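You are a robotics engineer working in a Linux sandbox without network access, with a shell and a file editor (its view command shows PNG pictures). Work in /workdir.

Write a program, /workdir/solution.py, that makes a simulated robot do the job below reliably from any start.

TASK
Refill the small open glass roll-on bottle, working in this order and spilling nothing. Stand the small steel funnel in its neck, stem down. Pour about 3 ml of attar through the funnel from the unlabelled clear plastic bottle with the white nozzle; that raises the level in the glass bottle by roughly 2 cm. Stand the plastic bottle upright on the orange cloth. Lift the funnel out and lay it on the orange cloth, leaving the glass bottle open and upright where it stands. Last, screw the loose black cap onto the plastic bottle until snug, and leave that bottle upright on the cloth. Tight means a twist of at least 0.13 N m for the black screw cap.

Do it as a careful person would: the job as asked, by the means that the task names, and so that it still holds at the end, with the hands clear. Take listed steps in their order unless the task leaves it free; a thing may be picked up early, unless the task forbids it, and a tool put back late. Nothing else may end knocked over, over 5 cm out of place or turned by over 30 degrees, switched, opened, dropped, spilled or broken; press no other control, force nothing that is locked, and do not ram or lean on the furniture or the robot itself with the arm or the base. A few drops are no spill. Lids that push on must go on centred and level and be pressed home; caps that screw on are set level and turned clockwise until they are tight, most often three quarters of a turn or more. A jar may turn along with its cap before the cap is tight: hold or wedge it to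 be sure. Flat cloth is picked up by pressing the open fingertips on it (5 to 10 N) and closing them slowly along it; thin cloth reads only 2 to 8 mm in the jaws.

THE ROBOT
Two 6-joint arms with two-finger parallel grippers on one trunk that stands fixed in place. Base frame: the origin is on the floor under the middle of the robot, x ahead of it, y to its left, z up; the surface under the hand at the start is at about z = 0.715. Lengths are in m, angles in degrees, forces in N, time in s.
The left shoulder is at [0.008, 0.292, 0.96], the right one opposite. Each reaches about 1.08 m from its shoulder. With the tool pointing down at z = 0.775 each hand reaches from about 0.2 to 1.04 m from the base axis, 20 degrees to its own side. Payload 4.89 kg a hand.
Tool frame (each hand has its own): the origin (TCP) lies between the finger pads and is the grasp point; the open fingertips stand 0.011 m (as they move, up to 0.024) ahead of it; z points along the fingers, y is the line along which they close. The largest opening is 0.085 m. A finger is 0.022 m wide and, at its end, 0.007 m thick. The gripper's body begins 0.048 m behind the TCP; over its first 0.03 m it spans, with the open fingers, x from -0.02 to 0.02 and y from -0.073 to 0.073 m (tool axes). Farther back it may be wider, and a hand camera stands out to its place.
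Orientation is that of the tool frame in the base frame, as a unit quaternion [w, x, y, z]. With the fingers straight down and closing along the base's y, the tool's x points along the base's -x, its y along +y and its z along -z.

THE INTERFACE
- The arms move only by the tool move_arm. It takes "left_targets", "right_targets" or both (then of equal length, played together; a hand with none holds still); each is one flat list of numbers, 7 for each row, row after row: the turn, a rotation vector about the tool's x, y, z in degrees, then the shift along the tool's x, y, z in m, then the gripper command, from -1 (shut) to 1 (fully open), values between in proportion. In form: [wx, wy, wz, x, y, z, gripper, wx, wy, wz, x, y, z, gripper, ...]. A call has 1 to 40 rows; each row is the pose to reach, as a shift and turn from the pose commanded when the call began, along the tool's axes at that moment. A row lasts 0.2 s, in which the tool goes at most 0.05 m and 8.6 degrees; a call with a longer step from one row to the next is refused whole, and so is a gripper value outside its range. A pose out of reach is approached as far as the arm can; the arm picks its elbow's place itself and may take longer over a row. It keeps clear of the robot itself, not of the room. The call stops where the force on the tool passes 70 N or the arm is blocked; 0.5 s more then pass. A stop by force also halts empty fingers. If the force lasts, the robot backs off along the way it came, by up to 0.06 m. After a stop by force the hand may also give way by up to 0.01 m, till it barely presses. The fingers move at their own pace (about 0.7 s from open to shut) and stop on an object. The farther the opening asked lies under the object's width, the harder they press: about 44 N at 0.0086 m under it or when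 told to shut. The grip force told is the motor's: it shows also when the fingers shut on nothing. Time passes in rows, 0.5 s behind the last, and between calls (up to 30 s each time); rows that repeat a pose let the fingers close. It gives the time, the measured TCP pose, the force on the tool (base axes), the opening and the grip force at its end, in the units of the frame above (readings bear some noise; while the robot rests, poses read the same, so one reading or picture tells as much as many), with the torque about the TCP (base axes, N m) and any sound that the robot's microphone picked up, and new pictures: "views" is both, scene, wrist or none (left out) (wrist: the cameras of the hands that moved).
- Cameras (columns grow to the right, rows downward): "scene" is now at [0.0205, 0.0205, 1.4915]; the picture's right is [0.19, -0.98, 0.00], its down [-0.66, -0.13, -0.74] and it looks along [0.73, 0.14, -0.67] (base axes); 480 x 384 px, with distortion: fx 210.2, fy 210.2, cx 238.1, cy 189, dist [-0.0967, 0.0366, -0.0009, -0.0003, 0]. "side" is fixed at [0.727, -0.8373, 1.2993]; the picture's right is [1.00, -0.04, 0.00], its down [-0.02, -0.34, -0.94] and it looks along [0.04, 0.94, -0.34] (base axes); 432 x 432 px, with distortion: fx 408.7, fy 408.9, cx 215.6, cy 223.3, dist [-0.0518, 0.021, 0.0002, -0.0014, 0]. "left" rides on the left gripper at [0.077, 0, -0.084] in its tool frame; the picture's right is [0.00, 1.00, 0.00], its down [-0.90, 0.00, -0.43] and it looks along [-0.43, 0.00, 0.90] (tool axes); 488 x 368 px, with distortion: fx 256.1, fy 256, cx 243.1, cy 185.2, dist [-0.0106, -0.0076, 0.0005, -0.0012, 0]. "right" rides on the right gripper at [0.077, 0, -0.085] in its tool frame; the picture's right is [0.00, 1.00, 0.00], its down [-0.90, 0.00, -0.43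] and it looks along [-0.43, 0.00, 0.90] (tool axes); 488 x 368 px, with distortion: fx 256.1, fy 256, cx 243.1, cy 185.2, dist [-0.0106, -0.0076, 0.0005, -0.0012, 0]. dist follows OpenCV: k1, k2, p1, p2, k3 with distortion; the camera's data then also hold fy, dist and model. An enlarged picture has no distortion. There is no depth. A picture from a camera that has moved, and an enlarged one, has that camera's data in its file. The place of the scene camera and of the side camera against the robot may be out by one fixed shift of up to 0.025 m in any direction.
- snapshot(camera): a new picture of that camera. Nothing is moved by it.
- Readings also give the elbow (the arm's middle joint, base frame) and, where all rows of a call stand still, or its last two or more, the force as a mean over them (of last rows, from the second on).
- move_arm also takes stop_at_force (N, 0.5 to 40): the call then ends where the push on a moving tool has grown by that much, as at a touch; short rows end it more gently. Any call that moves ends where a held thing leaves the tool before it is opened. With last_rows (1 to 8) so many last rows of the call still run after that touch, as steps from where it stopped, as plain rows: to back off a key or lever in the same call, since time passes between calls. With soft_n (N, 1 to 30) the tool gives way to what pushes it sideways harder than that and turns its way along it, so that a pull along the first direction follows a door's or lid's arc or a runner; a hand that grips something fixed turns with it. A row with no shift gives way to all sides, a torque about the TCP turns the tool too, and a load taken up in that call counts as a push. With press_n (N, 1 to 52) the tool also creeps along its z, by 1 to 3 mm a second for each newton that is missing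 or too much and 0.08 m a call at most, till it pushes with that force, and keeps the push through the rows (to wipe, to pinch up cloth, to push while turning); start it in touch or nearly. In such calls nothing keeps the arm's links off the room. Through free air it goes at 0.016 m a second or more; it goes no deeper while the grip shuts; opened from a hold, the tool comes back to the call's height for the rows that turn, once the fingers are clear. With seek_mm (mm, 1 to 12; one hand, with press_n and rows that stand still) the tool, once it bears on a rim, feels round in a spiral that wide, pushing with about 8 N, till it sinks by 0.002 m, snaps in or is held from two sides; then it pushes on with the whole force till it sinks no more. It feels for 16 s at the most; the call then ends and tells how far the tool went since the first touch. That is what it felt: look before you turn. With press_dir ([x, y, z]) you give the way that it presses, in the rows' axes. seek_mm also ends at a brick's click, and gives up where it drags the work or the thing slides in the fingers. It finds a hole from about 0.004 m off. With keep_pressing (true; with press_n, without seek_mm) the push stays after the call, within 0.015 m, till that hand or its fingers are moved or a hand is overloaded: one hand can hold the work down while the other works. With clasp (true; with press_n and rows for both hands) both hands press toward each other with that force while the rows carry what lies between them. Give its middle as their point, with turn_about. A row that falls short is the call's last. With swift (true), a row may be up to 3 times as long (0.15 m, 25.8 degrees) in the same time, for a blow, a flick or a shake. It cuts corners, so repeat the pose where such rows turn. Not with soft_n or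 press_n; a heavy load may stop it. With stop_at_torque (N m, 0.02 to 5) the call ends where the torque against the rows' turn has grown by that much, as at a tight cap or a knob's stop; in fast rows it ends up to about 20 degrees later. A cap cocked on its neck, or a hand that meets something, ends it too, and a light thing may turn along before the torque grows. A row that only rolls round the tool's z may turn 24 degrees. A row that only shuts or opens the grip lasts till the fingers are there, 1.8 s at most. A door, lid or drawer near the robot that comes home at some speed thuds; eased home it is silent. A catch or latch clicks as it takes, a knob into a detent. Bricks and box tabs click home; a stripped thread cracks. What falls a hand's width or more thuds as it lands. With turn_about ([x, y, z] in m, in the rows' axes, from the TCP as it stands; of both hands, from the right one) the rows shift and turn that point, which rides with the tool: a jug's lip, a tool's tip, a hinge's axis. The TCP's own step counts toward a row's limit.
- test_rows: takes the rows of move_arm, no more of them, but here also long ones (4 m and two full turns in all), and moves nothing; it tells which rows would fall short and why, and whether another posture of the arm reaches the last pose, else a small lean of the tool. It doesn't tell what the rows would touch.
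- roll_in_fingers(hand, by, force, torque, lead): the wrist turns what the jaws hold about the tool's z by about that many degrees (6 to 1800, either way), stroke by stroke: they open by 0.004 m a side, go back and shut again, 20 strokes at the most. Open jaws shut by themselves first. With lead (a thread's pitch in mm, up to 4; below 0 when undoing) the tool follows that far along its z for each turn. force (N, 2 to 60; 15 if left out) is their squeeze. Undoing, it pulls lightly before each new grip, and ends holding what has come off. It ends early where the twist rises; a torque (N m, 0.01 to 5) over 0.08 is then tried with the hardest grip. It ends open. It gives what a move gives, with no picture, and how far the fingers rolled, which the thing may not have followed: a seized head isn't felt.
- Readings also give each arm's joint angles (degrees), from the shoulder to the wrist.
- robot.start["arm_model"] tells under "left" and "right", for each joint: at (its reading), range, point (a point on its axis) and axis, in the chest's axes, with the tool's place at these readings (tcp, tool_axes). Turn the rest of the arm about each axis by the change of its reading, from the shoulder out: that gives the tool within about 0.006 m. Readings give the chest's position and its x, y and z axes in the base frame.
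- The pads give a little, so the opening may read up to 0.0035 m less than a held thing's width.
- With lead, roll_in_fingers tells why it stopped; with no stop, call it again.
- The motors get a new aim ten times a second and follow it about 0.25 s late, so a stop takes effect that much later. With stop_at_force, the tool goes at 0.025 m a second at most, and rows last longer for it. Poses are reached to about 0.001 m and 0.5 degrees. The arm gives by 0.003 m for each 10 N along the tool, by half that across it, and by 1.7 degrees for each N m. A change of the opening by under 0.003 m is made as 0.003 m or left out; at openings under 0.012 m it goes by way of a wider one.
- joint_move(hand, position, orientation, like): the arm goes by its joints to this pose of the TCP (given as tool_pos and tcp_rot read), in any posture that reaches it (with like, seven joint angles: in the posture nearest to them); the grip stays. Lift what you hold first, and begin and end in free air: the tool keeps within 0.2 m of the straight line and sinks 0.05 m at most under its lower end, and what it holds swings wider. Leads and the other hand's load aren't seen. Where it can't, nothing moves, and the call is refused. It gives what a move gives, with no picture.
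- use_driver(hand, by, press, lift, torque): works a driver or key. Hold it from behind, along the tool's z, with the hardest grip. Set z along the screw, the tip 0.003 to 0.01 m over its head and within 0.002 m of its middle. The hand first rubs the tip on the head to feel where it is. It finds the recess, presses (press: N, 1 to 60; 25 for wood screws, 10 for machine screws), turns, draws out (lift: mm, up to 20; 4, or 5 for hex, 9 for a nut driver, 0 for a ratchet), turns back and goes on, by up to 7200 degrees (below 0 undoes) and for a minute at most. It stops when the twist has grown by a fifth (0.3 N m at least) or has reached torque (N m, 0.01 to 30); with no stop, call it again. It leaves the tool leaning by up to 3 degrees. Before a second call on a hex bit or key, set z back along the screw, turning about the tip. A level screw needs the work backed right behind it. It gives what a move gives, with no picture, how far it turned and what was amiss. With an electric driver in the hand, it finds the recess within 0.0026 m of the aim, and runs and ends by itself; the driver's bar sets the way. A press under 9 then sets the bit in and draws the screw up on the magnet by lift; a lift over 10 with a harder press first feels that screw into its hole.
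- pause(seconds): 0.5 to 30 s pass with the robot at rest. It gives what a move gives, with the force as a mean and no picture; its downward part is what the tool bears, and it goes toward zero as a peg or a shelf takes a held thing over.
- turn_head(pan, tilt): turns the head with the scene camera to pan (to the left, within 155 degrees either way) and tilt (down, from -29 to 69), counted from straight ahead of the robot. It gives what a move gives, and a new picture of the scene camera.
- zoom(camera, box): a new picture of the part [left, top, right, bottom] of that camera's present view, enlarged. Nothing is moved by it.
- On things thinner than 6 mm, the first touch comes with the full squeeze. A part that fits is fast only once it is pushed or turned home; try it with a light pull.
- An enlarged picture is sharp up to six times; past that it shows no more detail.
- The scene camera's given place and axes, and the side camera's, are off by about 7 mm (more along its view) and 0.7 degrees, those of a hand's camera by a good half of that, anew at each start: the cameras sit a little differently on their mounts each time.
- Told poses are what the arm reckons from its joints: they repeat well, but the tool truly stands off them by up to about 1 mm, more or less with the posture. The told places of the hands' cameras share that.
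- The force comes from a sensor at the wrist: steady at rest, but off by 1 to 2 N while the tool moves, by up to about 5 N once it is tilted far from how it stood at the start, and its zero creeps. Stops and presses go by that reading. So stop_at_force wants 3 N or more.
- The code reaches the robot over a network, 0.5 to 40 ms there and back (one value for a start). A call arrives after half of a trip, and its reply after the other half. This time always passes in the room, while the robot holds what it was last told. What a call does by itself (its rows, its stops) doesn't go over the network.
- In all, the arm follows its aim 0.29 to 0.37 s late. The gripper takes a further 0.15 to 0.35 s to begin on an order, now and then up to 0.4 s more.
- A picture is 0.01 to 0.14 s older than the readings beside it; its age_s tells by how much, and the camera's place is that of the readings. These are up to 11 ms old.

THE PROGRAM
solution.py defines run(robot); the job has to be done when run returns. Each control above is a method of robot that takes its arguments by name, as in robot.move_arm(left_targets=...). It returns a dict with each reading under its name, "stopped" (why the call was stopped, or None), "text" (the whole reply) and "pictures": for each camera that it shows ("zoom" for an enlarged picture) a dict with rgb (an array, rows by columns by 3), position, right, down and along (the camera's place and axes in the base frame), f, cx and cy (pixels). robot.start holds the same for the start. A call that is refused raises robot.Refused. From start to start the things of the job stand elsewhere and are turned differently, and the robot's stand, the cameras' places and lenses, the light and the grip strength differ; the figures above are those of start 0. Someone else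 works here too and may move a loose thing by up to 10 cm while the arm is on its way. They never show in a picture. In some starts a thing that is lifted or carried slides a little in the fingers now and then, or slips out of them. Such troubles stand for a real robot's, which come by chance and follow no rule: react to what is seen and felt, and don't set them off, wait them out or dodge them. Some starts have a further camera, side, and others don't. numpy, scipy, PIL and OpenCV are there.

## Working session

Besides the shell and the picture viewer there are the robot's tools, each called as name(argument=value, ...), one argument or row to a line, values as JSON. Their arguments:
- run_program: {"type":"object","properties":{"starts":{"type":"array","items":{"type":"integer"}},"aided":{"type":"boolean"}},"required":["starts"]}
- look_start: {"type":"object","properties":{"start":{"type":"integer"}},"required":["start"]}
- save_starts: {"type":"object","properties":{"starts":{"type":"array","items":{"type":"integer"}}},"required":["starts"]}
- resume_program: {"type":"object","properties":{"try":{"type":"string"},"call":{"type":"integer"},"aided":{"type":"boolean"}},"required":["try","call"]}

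Start 0 reads:
time: 0.0
left_tool_pos: [0.4611, 0.11, 1.2119]
left_tcp_rot: [0.0, 0.001, 1.0, 0.0]
left_wrist_force: [0.0, 0.0, 0.0]
left_moment: [0.0, 0.0, 0.0]
left_opening: 0.0851
left_grip_force: 0.1
left_joint angles: [22.4, 0.4, 0.0, 79.6, 79.9, 90.0, 22.3]
left_elbow: [0.06, 0.412, 1.385]
right_tool_pos: [0.5008, -0.2513, 1.1432]
right_tcp_rot: [0.0, 0.0, 1.0, 0.0]
right_wrist_force: [0.0, 0.0, 0.0]
right_moment: [0.0, 0.0, 0.0]
right_opening: 0.0851
right_grip_force: 0.0
right_joint angles: [4.5, -5.3, 0.0, 95.0, 89.7, 90.0, 4.5]
right_elbow: [0.0199, -0.4159, 1.3829]
chest position: [0.0, 0.0003, 0.9601]
chest axes: [[1.0, -0.0002, 0.0], [0.0002, 1.0, 0.0], [0.0, 0.0, 1.0]]
head pan, tilt: [10.9, 41.8]
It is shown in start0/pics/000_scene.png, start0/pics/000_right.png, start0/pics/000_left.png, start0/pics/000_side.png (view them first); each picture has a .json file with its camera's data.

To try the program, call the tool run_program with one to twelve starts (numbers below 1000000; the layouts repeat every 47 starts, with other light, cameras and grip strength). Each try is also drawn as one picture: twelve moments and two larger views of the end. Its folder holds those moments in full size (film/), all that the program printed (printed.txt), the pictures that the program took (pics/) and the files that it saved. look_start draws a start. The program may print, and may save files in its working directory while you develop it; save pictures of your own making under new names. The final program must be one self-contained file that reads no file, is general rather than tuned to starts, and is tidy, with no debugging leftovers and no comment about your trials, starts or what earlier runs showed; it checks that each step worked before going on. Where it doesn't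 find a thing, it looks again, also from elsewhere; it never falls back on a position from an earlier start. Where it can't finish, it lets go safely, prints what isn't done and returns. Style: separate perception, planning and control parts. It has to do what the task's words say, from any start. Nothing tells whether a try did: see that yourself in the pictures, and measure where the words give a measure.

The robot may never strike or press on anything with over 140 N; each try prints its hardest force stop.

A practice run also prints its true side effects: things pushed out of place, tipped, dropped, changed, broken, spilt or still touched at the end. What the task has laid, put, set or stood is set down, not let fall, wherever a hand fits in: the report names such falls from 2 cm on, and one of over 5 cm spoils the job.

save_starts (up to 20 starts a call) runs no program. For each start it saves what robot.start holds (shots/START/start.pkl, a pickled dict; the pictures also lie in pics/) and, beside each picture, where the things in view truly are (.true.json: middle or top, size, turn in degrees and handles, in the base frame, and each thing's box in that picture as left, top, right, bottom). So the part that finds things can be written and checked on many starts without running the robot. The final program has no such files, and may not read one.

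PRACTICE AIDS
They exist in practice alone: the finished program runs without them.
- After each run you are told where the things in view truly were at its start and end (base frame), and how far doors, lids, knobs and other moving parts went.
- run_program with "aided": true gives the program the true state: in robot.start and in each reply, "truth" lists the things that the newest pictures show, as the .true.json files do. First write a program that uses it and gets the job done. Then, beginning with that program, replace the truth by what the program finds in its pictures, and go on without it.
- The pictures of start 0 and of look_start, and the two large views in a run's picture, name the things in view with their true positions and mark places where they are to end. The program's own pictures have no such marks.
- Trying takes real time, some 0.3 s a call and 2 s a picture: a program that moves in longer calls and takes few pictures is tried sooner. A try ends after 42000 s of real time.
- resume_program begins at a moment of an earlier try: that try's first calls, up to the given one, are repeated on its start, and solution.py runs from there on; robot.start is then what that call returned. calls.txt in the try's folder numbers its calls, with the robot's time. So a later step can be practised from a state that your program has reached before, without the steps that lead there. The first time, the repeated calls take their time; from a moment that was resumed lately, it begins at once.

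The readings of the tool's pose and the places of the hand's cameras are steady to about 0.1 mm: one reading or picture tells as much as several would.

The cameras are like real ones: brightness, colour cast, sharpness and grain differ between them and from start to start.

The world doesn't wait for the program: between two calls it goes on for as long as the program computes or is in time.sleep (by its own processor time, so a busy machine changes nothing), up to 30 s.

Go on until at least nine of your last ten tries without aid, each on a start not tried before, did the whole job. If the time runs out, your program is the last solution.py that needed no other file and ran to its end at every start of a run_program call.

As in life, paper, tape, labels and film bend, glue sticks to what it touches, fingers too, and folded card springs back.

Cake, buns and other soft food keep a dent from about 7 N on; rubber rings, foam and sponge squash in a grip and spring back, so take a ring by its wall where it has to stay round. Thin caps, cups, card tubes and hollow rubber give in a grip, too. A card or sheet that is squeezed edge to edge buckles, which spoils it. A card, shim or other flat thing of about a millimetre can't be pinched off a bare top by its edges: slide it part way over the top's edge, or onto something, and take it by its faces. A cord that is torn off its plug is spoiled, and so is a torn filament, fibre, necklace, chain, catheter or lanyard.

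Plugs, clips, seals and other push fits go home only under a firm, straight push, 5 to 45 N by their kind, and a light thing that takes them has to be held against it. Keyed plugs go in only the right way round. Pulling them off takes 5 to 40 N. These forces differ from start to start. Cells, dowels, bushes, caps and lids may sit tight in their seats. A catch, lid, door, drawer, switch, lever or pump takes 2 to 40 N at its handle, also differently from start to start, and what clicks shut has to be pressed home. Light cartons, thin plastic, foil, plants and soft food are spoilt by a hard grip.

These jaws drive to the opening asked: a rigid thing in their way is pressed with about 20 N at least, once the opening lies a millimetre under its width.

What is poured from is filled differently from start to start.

```bash
cd /workdir; ls -laR . | head -50; cat start0/pics/*.json; nproc; free -g; python3 -c "import cv2, numpy, scipy; print(cv2.__version__, numpy.__version__, scipy.__version__)"; pip list 2>/dev/null
```

```text
.:
total 16
drwxr-xr-x  4 agent agent 4096 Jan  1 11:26 .
drwxr-xr-x 22 root  root  4096 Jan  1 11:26 ..
drwxr-xr-x  2 agent agent 4096 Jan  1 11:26 pics
drwxr-xr-x  3 agent agent 4096 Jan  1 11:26 start0

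./pics:
total 8
drwxr-xr-x 2 agent agent 4096 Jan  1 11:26 .
drwxr-xr-x 4 agent agent 4096 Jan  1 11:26 ..

./start0:
total 12
drwxr-xr-x 3 agent agent 4096 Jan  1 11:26 .
drwxr-xr-x 4 agent agent 4096 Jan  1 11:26 ..
drwxr-xr-x 2 agent agent 4096 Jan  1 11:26 pics

./start0/pics:
total 1116
drwxr-xr-x 2 agent agent   4096 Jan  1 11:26 .
drwxr-xr-x 3 agent agent   4096 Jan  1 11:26 ..
-rw-r--r-- 1 agent agent    275 Jan  1  1970 000_left.json
-rw-r--r-- 1 agent agent 278464 Jan  1  1970 000_left.png
-rw-r--r-- 1 agent agent    276 Jan  1  1970 000_right.json
-rw-r--r-- 1 agent agent 262763 Jan  1  1970 000_right.png
-rw-r--r-- 1 agent agent    278 Jan  1  1970 000_scene.json
-rw-r--r-- 1 agent agent 308426 Jan  1  1970 000_scene.png
-rw-r--r-- 1 agent agent    275 Jan  1  1970 000_side.json
-rw-r--r-- 1 agent agent 262001 Jan  1  1970 000_side.png
{"position": [0.3843, 0.1115, 1.2963], "right": [0.0002, 1.0, 0.0009], "down": [0.9021, -0.0006, 0.4315], "along": [0.4315, 0.0006, -0.9021], "f": 256.1, "cx": 243.1, "cy": 185.2, "fy": 256.0, "dist": [-0.0106, -0.0076, 0.0005, -0.0012, 0], "model": "radial", "age_s": 0.022}{"position": [0.4227, -0.2514, 1.2269], "right": [-0.0003, 1.0, 0.0002], "down": [0.9026, 0.0001, 0.4305], "along": [0.4305, 0.0003, -0.9026], "f": 256.1, "cx": 243.1, "cy": 185.2, "fy": 256.0, "dist": [-0.0106, -0.0076, 0.0005, -0.0012, 0], "model": "radial", "age_s": 0.044}{"position": [0.0205, 0.0205, 1.4915], "right": [0.1885, -0.9821, 0.0], "down": [-0.6552, -0.1258, -0.7449], "along": [0.7316, 0.1405, -0.6671], "f": 210.2, "cx": 238.1, "cy": 189.0, "fy": 210.2, "dist": [-0.0967, 0.0366, -0.0009, -0.0003, 0], "model": "radial", "age_s": 0.027}{"position": [0.727, -0.8373, 1.2993], "right": [0.999, -0.0441, 0.0], "down": [-0.0152, -0.3446, -0.9386], "along":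 [0.0414, 0.9377, -0.3449], "f": 408.7, "cx": 215.6, "cy": 223.3, "fy": 408.9, "dist": [-0.0518, 0.021, 0.0002, -0.0014, 0], "model": "radial", "age_s": 0.124}2
               total        used        free      shared  buff/cache   available
Mem:               3           0           3           0           0           3
Swap:              0           0           0
4.12.0 2.3.5 1.16.1
```

View /workdir/start0/pics/000_scene.png

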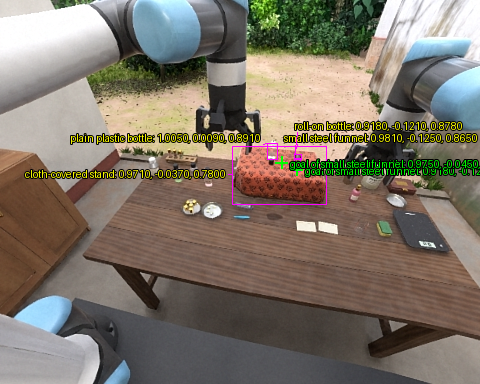

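View /workdir/start0/pics/000_right.png

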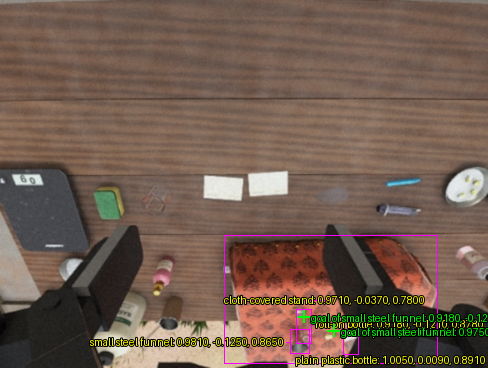

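View /workdir/start0/pics/000_left.png

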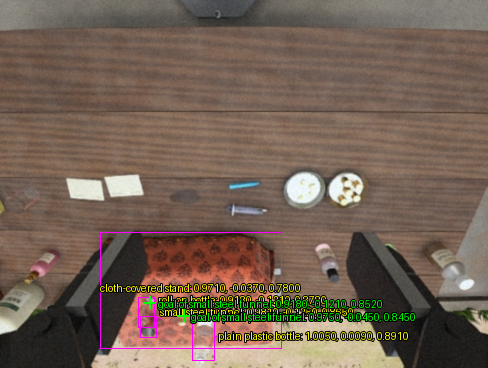

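View /workdir/start0/pics/000_side.png

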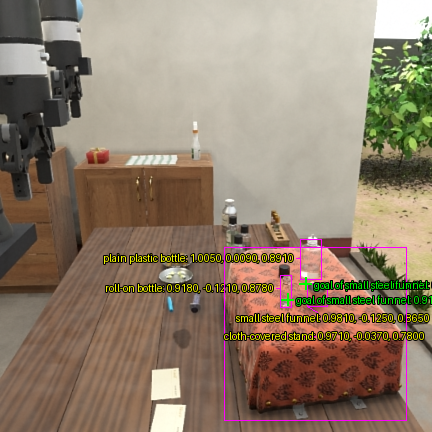

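save_starts(
  starts=[0,1,2,3,4,5,6,7,8,9,10,11,12,13,14,15,16,17,18,19],
)

```text
shots/0: start.pkl, pics/000_scene.true.json, pics/000_right.true.json, pics/000_left.true.json, pics/000_side.true.json
shots/1: start.pkl, pics/000_scene.true.json, pics/000_right.true.json, pics/000_left.true.json, pics/000_side.true.json
shots/2: start.pkl, pics/000_scene.true.json, pics/000_right.true.json, pics/000_left.true.json, pics/000_side.true.json
shots/3: start.pkl, pics/000_scene.true.json, pics/000_right.true.json, pics/000_left.true.json, pics/000_side.true.json
shots/4: start.pkl, pics/000_scene.true.json, pics/000_right.true.json, pics/000_left.true.json, pics/000_side.true.json
shots/5: start.pkl, pics/000_scene.true.json, pics/000_right.true.json, pics/000_left.true.json, pics/000_side.true.json
shots/6: start.pkl, pics/000_scene.true.json, pics/000_right.true.json, pics/000_left.true.json, pics/000_side.true.json
shots/7: start.pkl, pics/000_scene.true.json, pics/000_right.true.json, pics/000_left.true.json, pics/000_side.true.json
shots/8: start.pkl, pics/000_scene.true.json, pics/000_right.true.json, pics/000_left.true.json, pics/000_side.true.json
shots/9: start.pkl, pics/000_scene.true.json, pics/000_right.true.json, pics/000_left.true.json, pics/000_side.true.json
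shots/10: start.pkl, pics/000_scene.true.json, pics/000_right.true.json, pics/000_left.true.json, pics/000_side.true.json
shots/11: start.pkl, pics/000_scene.true.json, pics/000_right.true.json, pics/000_left.true.json, pics/000_side.true.json
shots/12: start.pkl, pics/000_scene.true.json, pics/000_right.true.json, pics/000_left.true.json, pics/000_side.true.json
shots/13: start.pkl, pics/000_scene.true.json, pics/000_right.true.json, pics/000_left.true.json, pics/000_side.true.json
shots/14: start.pkl, pics/000_scene.true.json, pics/000_right.true.json, pics/000_left.true.json, pics/000_side.true.json
shots/15: start.pkl, pics/000_scene.true.json, pics/000_right.true.json, pics/000_left.true.json, pics/000_side.true.json
shots/16: start.pkl, pics/000_scene.true.json, pics/000_right.true.json, pics/000_left.true.json, pics/000_side.true.json
shots/17: start.pkl, pics/000_scene.true.json, pics/000_right.true.json, pics/000_left.true.json, pics/000_side.true.json
shots/18: start.pkl, pics/000_scene.true.json, pics/000_right.true.json, pics/000_left.true.json, pics/000_side.true.json
shots/19: start.pkl, pics/000_scene.true.json, pics/000_right.true.json, pics/000_left.true.json, pics/000_side.true.json
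```

save_starts(
  starts=[20,21,22,23,24,25,26,27,28,29,30,31,32,33,34,35,36,37,38,39],
)

```text
shots/20: start.pkl, pics/000_scene.true.json, pics/000_right.true.json, pics/000_left.true.json, pics/000_side.true.json
shots/21: start.pkl, pics/000_scene.true.json, pics/000_right.true.json, pics/000_left.true.json, pics/000_side.true.json
shots/22: start.pkl, pics/000_scene.true.json, pics/000_right.true.json, pics/000_left.true.json, pics/000_side.true.json
shots/23: start.pkl, pics/000_scene.true.json, pics/000_right.true.json, pics/000_left.true.json, pics/000_side.true.json
shots/24: start.pkl, pics/000_scene.true.json, pics/000_right.true.json, pics/000_left.true.json, pics/000_side.true.json
shots/25: start.pkl, pics/000_scene.true.json, pics/000_right.true.json, pics/000_left.true.json, pics/000_side.true.json
shots/26: start.pkl, pics/000_scene.true.json, pics/000_right.true.json, pics/000_left.true.json, pics/000_side.true.json
shots/27: start.pkl, pics/000_scene.true.json, pics/000_right.true.json, pics/000_left.true.json, pics/000_side.true.json
shots/28: start.pkl, pics/000_scene.true.json, pics/000_right.true.json, pics/000_left.true.json, pics/000_side.true.json
shots/29: start.pkl, pics/000_scene.true.json, pics/000_right.true.json, pics/000_left.true.json, pics/000_side.true.json
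shots/30: start.pkl, pics/000_scene.true.json, pics/000_right.true.json, pics/000_left.true.json, pics/000_side.true.json
shots/31: start.pkl, pics/000_scene.true.json, pics/000_right.true.json, pics/000_left.true.json, pics/000_side.true.json
shots/32: start.pkl, pics/000_scene.true.json, pics/000_right.true.json, pics/000_left.true.json, pics/000_side.true.json
shots/33: start.pkl, pics/000_scene.true.json, pics/000_right.true.json, pics/000_left.true.json, pics/000_side.true.json
shots/34: start.pkl, pics/000_scene.true.json, pics/000_right.true.json, pics/000_left.true.json, pics/000_side.true.json
shots/35: start.pkl, pics/000_scene.true.json, pics/000_right.true.json, pics/000_left.true.json, pics/000_side.true.json
shots/36: start.pkl, pics/000_scene.true.json, pics/000_right.true.json, pics/000_left.true.json, pics/000_side.true.json
shots/37: start.pkl, pics/000_scene.true.json, pics/000_right.true.json, pics/000_left.true.json, pics/000_side.true.json
shots/38: start.pkl, pics/000_scene.true.json, pics/000_right.true.json, pics/000_left.true.json, pics/000_side.true.json
shots/39: start.pkl, pics/000_scene.true.json, pics/000_right.true.json, pics/000_left.true.json, pics/000_side.true.json
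```

```bash
cd /workdir; ls shots/0 shots/0/pics; for f in shots/0/pics/*.true.json; do echo $f; cat $f; echo; done; python3 -c "
import pickle
d=pickle.load(open('shots/0/start.pkl','rb'))
for k,v in d.items():
    if k=='pictures':
        for c,p in v.items(): print(c,{a:(b if a!='rgb' else b.shape) for a,b in p.items()})
    else: print(k,':',v)
"
```

```text
shots/0:
pics
start.pkl

shots/0/pics:
000_left.json
000_left.png
000_left.true.json
000_right.json
000_right.png
000_right.true.json
000_scene.json
000_scene.png
000_scene.true.json
000_side.json
000_side.png
000_side.true.json
shots/0/pics/000_left.true.json
{"time_s": 0.0, "things": [{"name": "small steel funnel", "centre": [0.981, -0.125, 0.865], "size": [0.041, 0.039, 0.04], "yaw": 48.0, "tilt": 0, "foot_top_z": [0.845, 0.885], "box": [140, 316, 156, 337]}, {"name": "roll-on bottle", "centre": [0.918, -0.121, 0.878], "size": [0.018, 0.018, 0.066], "yaw": -180.0, "tilt": 0, "foot_top_z": [0.845, 0.911], "box": [138, 297, 154, 327]}, {"name": "cloth-covered stand", "centre": [0.971, -0.037, 0.78], "size": [0.522, 0.316, 0.13], "yaw": -90.0, "tilt": 0, "foot_top_z": [0.715, 0.845], "box": [100, 232, 281, 348]}, {"name": "plain plastic bottle", "centre": [1.005, 0.009, 0.891], "size": [0.046, 0.046, 0.092], "yaw": -51.0, "tilt": 0, "foot_top_z": [0.845, 0.937], "box": [192, 318, 214, 360]}, {"name": "orange cloth", "top": [0.975, -0.045, 0.845], "size": [0.32, 0.2], "yaw": -90.0}]}
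shots/0/pics/000_right.true.json
{"time_s": 0.0, "things": [{"name": "small steel funnel", "centre": [0.981, -0.125, 0.865], "size": [0.041, 0.039, 0.04], "yaw": 48.0, "tilt": 0, "foot_top_z": [0.845, 0.885], "box": [290, 329, 309, 353]}, {"name": "roll-on bottle", "centre": [0.918, -0.121, 0.878], "size": [0.018, 0.018, 0.066], "yaw": -180.0, "tilt": 0, "foot_top_z": [0.845, 0.911], "box": [296, 309, 311, 343]}, {"name": "cloth-covered stand", "centre": [0.971, -0.037, 0.78], "size": [0.522, 0.316, 0.13], "yaw": -90.0, "tilt": 0, "foot_top_z": [0.715, 0.845], "box": [224, 235, 437, 363]}, {"name": "plain plastic bottle", "centre": [1.005, 0.009, 0.891], "size": [0.046, 0.046, 0.092], "yaw": -51.0, "tilt": 0, "foot_top_z": [0.845, 0.937], "box": [343, 331, 358, 354]}, {"name": "orange cloth", "top": [0.975, -0.045, 0.845], "size": [0.32, 0.2], "yaw": -90.0}]}
shots/0/pics/000_scene.true.json
{"time_s": 0.0, "things": [{"name": "small steel funnel", "centre": [0.981, -0.125, 0.865], "size": [0.041, 0.039, 0.04], "yaw": 48.0, "tilt": 0, "foot_top_z": [0.845, 0.885], "box": [294, 154, 301, 159]}, {"name": "roll-on bottle", "centre": [0.918, -0.121, 0.878], "size": [0.018, 0.018, 0.066], "yaw": -180.0, "tilt": 0, "foot_top_z": [0.845, 0.911], "box": [294, 158, 300, 171]}, {"name": "cloth-covered stand", "centre": [0.971, -0.037, 0.78], "size": [0.522, 0.316, 0.13], "yaw": -90.0, "tilt": 0, "foot_top_z": [0.715, 0.845], "box": [232, 146, 326, 204]}, {"name": "plain plastic bottle", "centre": [1.005, 0.009, 0.891], "size": [0.046, 0.046, 0.092], "yaw": -51.0, "tilt": 0, "foot_top_z": [0.845, 0.937], "box": [267, 143, 277, 159]}, {"name": "orange cloth", "top": [0.975, -0.045, 0.845], "size": [0.32, 0.2], "yaw": -90.0}]}
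shots/0/pics/000_side.true.json
{"time_s": 0.0, "things": [{"name": "small steel funnel", "centre": [0.981, -0.125, 0.865], "size": [0.041, 0.039, 0.04], "yaw": 48.0, "tilt": 0, "foot_top_z": [0.845, 0.885], "box": [307, 283, 327, 306]}, {"name": "roll-on bottle", "centre": [0.918, -0.121, 0.878], "size": [0.018, 0.018, 0.066], "yaw": -180.0, "tilt": 0, "foot_top_z": [0.845, 0.911], "box": [280, 275, 291, 307]}, {"name": "cloth-covered stand", "centre": [0.971, -0.037, 0.78], "size": [0.522, 0.316, 0.13], "yaw": -90.0, "tilt": 0, "foot_top_z": [0.715, 0.845], "box": [224, 247, 406, 420]}, {"name": "plain plastic bottle", "centre": [1.005, 0.009, 0.891], "size": [0.046, 0.046, 0.092], "yaw": -51.0, "tilt": 0, "foot_top_z": [0.845, 0.937], "box": [300, 239, 321, 279]}, {"name": "orange cloth", "top": [0.975, -0.045, 0.845], "size": [0.32, 0.2], "yaw": -90.0}]}
stopped : None
text : time: 0.0
left_tool_pos: [0.4611, 0.11, 1.2119]
left_tcp_rot: [0.0, 0.001, 1.0, 0.0]
left_wrist_force: [0.0, 0.0, 0.0]
left_moment: [0.0, 0.0, 0.0]
left_opening: 0.0851
left_grip_force: 0.1
left_joint angles: [22.4, 0.4, 0.0, 79.6, 79.9, 90.0, 22.3]
left_elbow: [0.06, 0.412, 1.385]
right_tool_pos: [0.5008, -0.2513, 1.1432]
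right_tcp_rot: [0.0, 0.0, 1.0, 0.0]
right_wrist_force: [0.0, 0.0, 0.0]
right_moment: [0.0, 0.0, 0.0]
right_opening: 0.0851
right_grip_force: 0.0
right_joint angles: [4.5, -5.3, 0.0, 95.0, 89.7, 90.0, 4.5]
right_elbow: [0.0199, -0.4159, 1.3829]
chest position: [0.0, 0.0003, 0.9601]
chest axes: [[1.0, -0.0002, 0.0], [0.0002, 1.0, 0.0], [0.0, 0.0, 1.0]]
head pan, tilt: [10.9, 41.8]
time : 0.0
left_tool_pos : [0.4611, 0.11, 1.2119]
left_tcp_rot : [0.0, 0.001, 1.0, 0.0]
left_wrist_force : [0.0, 0.0, 0.0]
left_moment : [0.0, 0.0, 0.0]
left_opening : 0.0851
left_grip_force : 0.1
left_joint angles : [22.4, 0.4, 0.0, 79.6, 79.9, 90.0, 22.3]
left_elbow : [0.06, 0.412, 1.385]
right_tool_pos : [0.5008, -0.2513, 1.1432]
right_tcp_rot : [0.0, 0.0, 1.0, 0.0]
right_wrist_force : [0.0, 0.0, 0.0]
right_moment : [0.0, 0.0, 0.0]
right_opening : 0.0851
right_grip_force : 0.0
right_joint angles : [4.5, -5.3, 0.0, 95.0, 89.7, 90.0, 4.5]
right_elbow : [0.0199, -0.4159, 1.3829]
chest position : [0.0, 0.0003, 0.9601]
chest axes : [[1.0, -0.0002, 0.0], [0.0002, 1.0, 0.0], [0.0, 0.0, 1.0]]
head pan, tilt : [10.9, 41.8]
scene {'position': array([0.0205, 0.0205, 1.4915]), 'right': array([ 0.1885, -0.9821,  0.    ]), 'down': array([-0.6552, -0.1258, -0.7449]), 'along': array([ 0.7316,  0.1405, -0.6671]), 'f': 210.2, 'cx': 238.1, 'cy': 189.0, 'fy': 210.2, 'dist': array([-0.0967,  0.0366, -0.0009, -0.0003,  0.    ]), 'model': 'radial', 'age_s': 0.027, 'rgb': (384, 480, 3)}
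right {'position': array([ 0.4227, -0.2514,  1.2269]), 'right': array([-3.e-04,  1.e+00,  2.e-04]), 'down': array([9.026e-01, 1.000e-04, 4.305e-01]), 'along': array([ 4.305e-01,  3.000e-04, -9.026e-01]), 'f': 256.1, 'cx': 243.1, 'cy': 185.2, 'fy': 256.0, 'dist': array([-0.0106, -0.0076,  0.0005, -0.0012,  0.    ]), 'model': 'radial', 'age_s': 0.044, 'rgb': (368, 488, 3)}
left {'position': array([0.3843, 0.1115, 1.2963]), 'right': array([2.e-04, 1.e+00, 9.e-04]), 'down': array([ 9.021e-01, -6.000e-04,  4.315e-01]), 'along': array([ 4.315e-01,  6.000e-04, -9.021e-01]), 'f': 256.1, 'cx': 243.1, 'cy': 185.2, 'fy': 256.0, 'dist': array([-0.0106, -0.0076,  0.0005, -0.0012,  0.    ]), 'model': 'radial', 'age_s': 0.022, 'rgb': (368, 488, 3)}
side {'position': array([ 0.727 , -0.8373,  1.2993]), 'right': array([ 0.999 , -0.0441,  0.    ]), 'down': array([-0.0152, -0.3446, -0.9386]), 'along': array([ 0.0414,  0.9377, -0.3449]), 'f': 408.7, 'cx': 215.6, 'cy': 223.3, 'fy': 408.9, 'dist': array([-0.0518,  0.021 ,  0.0002, -0.0014,  0.    ]), 'model': 'radial', 'age_s': 0.124, 'rgb': (432, 432, 3)}
arm_model : {'left': {'at': [22.36, 0.36, 0.0, 79.56, 79.94, 90.05, 22.32], 'range': [[-170.0, 170.0], [-95.0, 112.0], [0.0, 0.0], [2.0, 164.0], [-66.0, 273.0], [-170.0, 170.0], [-175.0, 175.0]], 'point': [[0.06, 0.42, 0.0], [0.0075, 0.2924, 0.0], [0.0075, 0.2924, 0.0], [0.0598, 0.4125, 0.425], [0.4168, 0.2657, 0.4936], [0.3684, 0.1482, 0.4936], [0.461, 0.1102, 0.3936]], 'axis': [[0.0, 0.0, -1.0], [0.3805, 0.9248, 0.0], [0.0, 0.0, 0.0], [0.3805, 0.9248, 0.0], [-0.3805, -0.9248, 0.0], [0.9248, -0.3805, 0.0004], [-0.0007, -0.0006, 1.0]], 'slides': [False, False, False, False, False, False, False], 'tcp': [0.4611, 0.1103, 0.2516], 'tool_axes': [[-1.0, 0.0007, -0.0007], [0.0007, 1.0, 0.0006], [0.0007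, 0.0006, -1.0]]}, 'right': {'at': [4.45, -5.3, 0.0, 95.04, 89.72, 90.0, 4.46], 'range': [[-170.0, 170.0], [-95.0, 112.0], [0.0, 0.0], [2.0, 164.0], [-66.0, 273.0], [-170.0, 170.0], [-175.0, 175.0]], 'point': [[0.06, -0.42, 0.0], [0.0493, -0.2824, 0.0], [0.0493, -0.2824, 0.0], [0.0203, -0.4161, 0.4232], [0.4111, -0.3856, 0.425], [0.4013, -0.259, 0.425], [0.5009, -0.2513, 0.3249]], 'axis': [[0.0, 0.0, 1.0], [-0.0776, 0.997, 0.0], [0.0, 0.0, 0.0], [-0.0776, 0.997, 0.0], [0.0776, -0.997, 0.0], [-0.997, -0.0776, 0.0004], [-0.0004, 0.0, -1.0]], 'slides': [False, False, False, False, False, False, False], 'tcp': [0.5009, -0.2513, 0.1829], 'tool_axes': [[-1.0, 0.0002, 0.0004], [0.0002, 1.0, 0.0], [-0.0004, 0.0, -1.0]]}}
```

save_starts(
  starts=[40,41,42,43,44,45,46,47,48,49],
)

```text
shots/40: start.pkl, pics/000_scene.true.json, pics/000_right.true.json, pics/000_left.true.json, pics/000_side.true.json
shots/41: start.pkl, pics/000_scene.true.json, pics/000_right.true.json, pics/000_left.true.json, pics/000_side.true.json
shots/42: start.pkl, pics/000_scene.true.json, pics/000_right.true.json, pics/000_left.true.json, pics/000_side.true.json
shots/43: start.pkl, pics/000_scene.true.json, pics/000_right.true.json, pics/000_left.true.json, pics/000_side.true.json
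shots/44: start.pkl, pics/000_scene.true.json, pics/000_right.true.json, pics/000_left.true.json, pics/000_side.true.json
shots/45: start.pkl, pics/000_scene.true.json, pics/000_right.true.json, pics/000_left.true.json, pics/000_side.true.json
shots/46: start.pkl, pics/000_scene.true.json, pics/000_right.true.json, pics/000_left.true.json, pics/000_side.true.json
shots/47: start.pkl, pics/000_scene.true.json, pics/000_right.true.json, pics/000_left.true.json, pics/000_side.true.json
shots/48: start.pkl, pics/000_scene.true.json, pics/000_right.true.json, pics/000_left.true.json, pics/000_side.true.json
shots/49: start.pkl, pics/000_scene.true.json, pics/000_right.true.json, pics/000_left.true.json, pics/000_side.true.json
```

```bash
cd /workdir; cat > summ.py <<'E'
import pickle, json, glob,os
for s in range(50):
    if not os.path.exists(f'shots/{s}/start.pkl'): continue
    d=pickle.load(open(f'shots/{s}/start.pkl','rb'))
    th={}
    for f in glob.glob(f'shots/{s}/pics/*.true.json'):
        for t in json.load(open(f))['things']: th[t['name']]=t
    print(s, 'side' in d['pictures'], d['left_tool_pos'], d['right_tool_pos'], d['chest position'], d['head pan, tilt'], d['pictures']['scene']['position'])
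    for n,t in sorted(th.items()):
        print('    ',n,t.get('centre',t.get('top')),t['size'],t['yaw'],t.get('tilt'),t.get('foot_top_z'))
E
python3 summ.py | head -150
```

```text
0 True [0.4611, 0.11, 1.2119] [0.5008, -0.2513, 1.1432] [0.0, 0.0003, 0.9601] [10.9, 41.8] [0.0205 0.0205 1.4915]
     cloth-covered stand [0.971, -0.037, 0.78] [0.522, 0.316, 0.13] -90.0 0 [0.715, 0.845]
     orange cloth [0.975, -0.045, 0.845] [0.32, 0.2] -90.0 None None
     plain plastic bottle [1.005, 0.009, 0.891] [0.046, 0.046, 0.092] -51.0 0 [0.845, 0.937]
     roll-on bottle [0.918, -0.121, 0.878] [0.018, 0.018, 0.066] -180.0 0 [0.845, 0.911]
     small steel funnel [0.981, -0.125, 0.865] [0.041, 0.039, 0.04] 48.0 0 [0.845, 0.885]
1 True [0.4359, 0.1884, 1.2243] [0.5705, -0.3303, 1.1637] [0.0001, 0.0, 0.96] [3.2, 37.5] [0.0267 0.0064 1.4998]Traceback (most recent call last):
  File "/workdir/summ.py", line 10, in <module>
    print('    ',n,t.get('centre',t.get('top')),t['size'],t['yaw'],t.get('tilt'),t.get('foot_top_z'))
                                                ~^^^^^^^^
KeyError: 'size'
```

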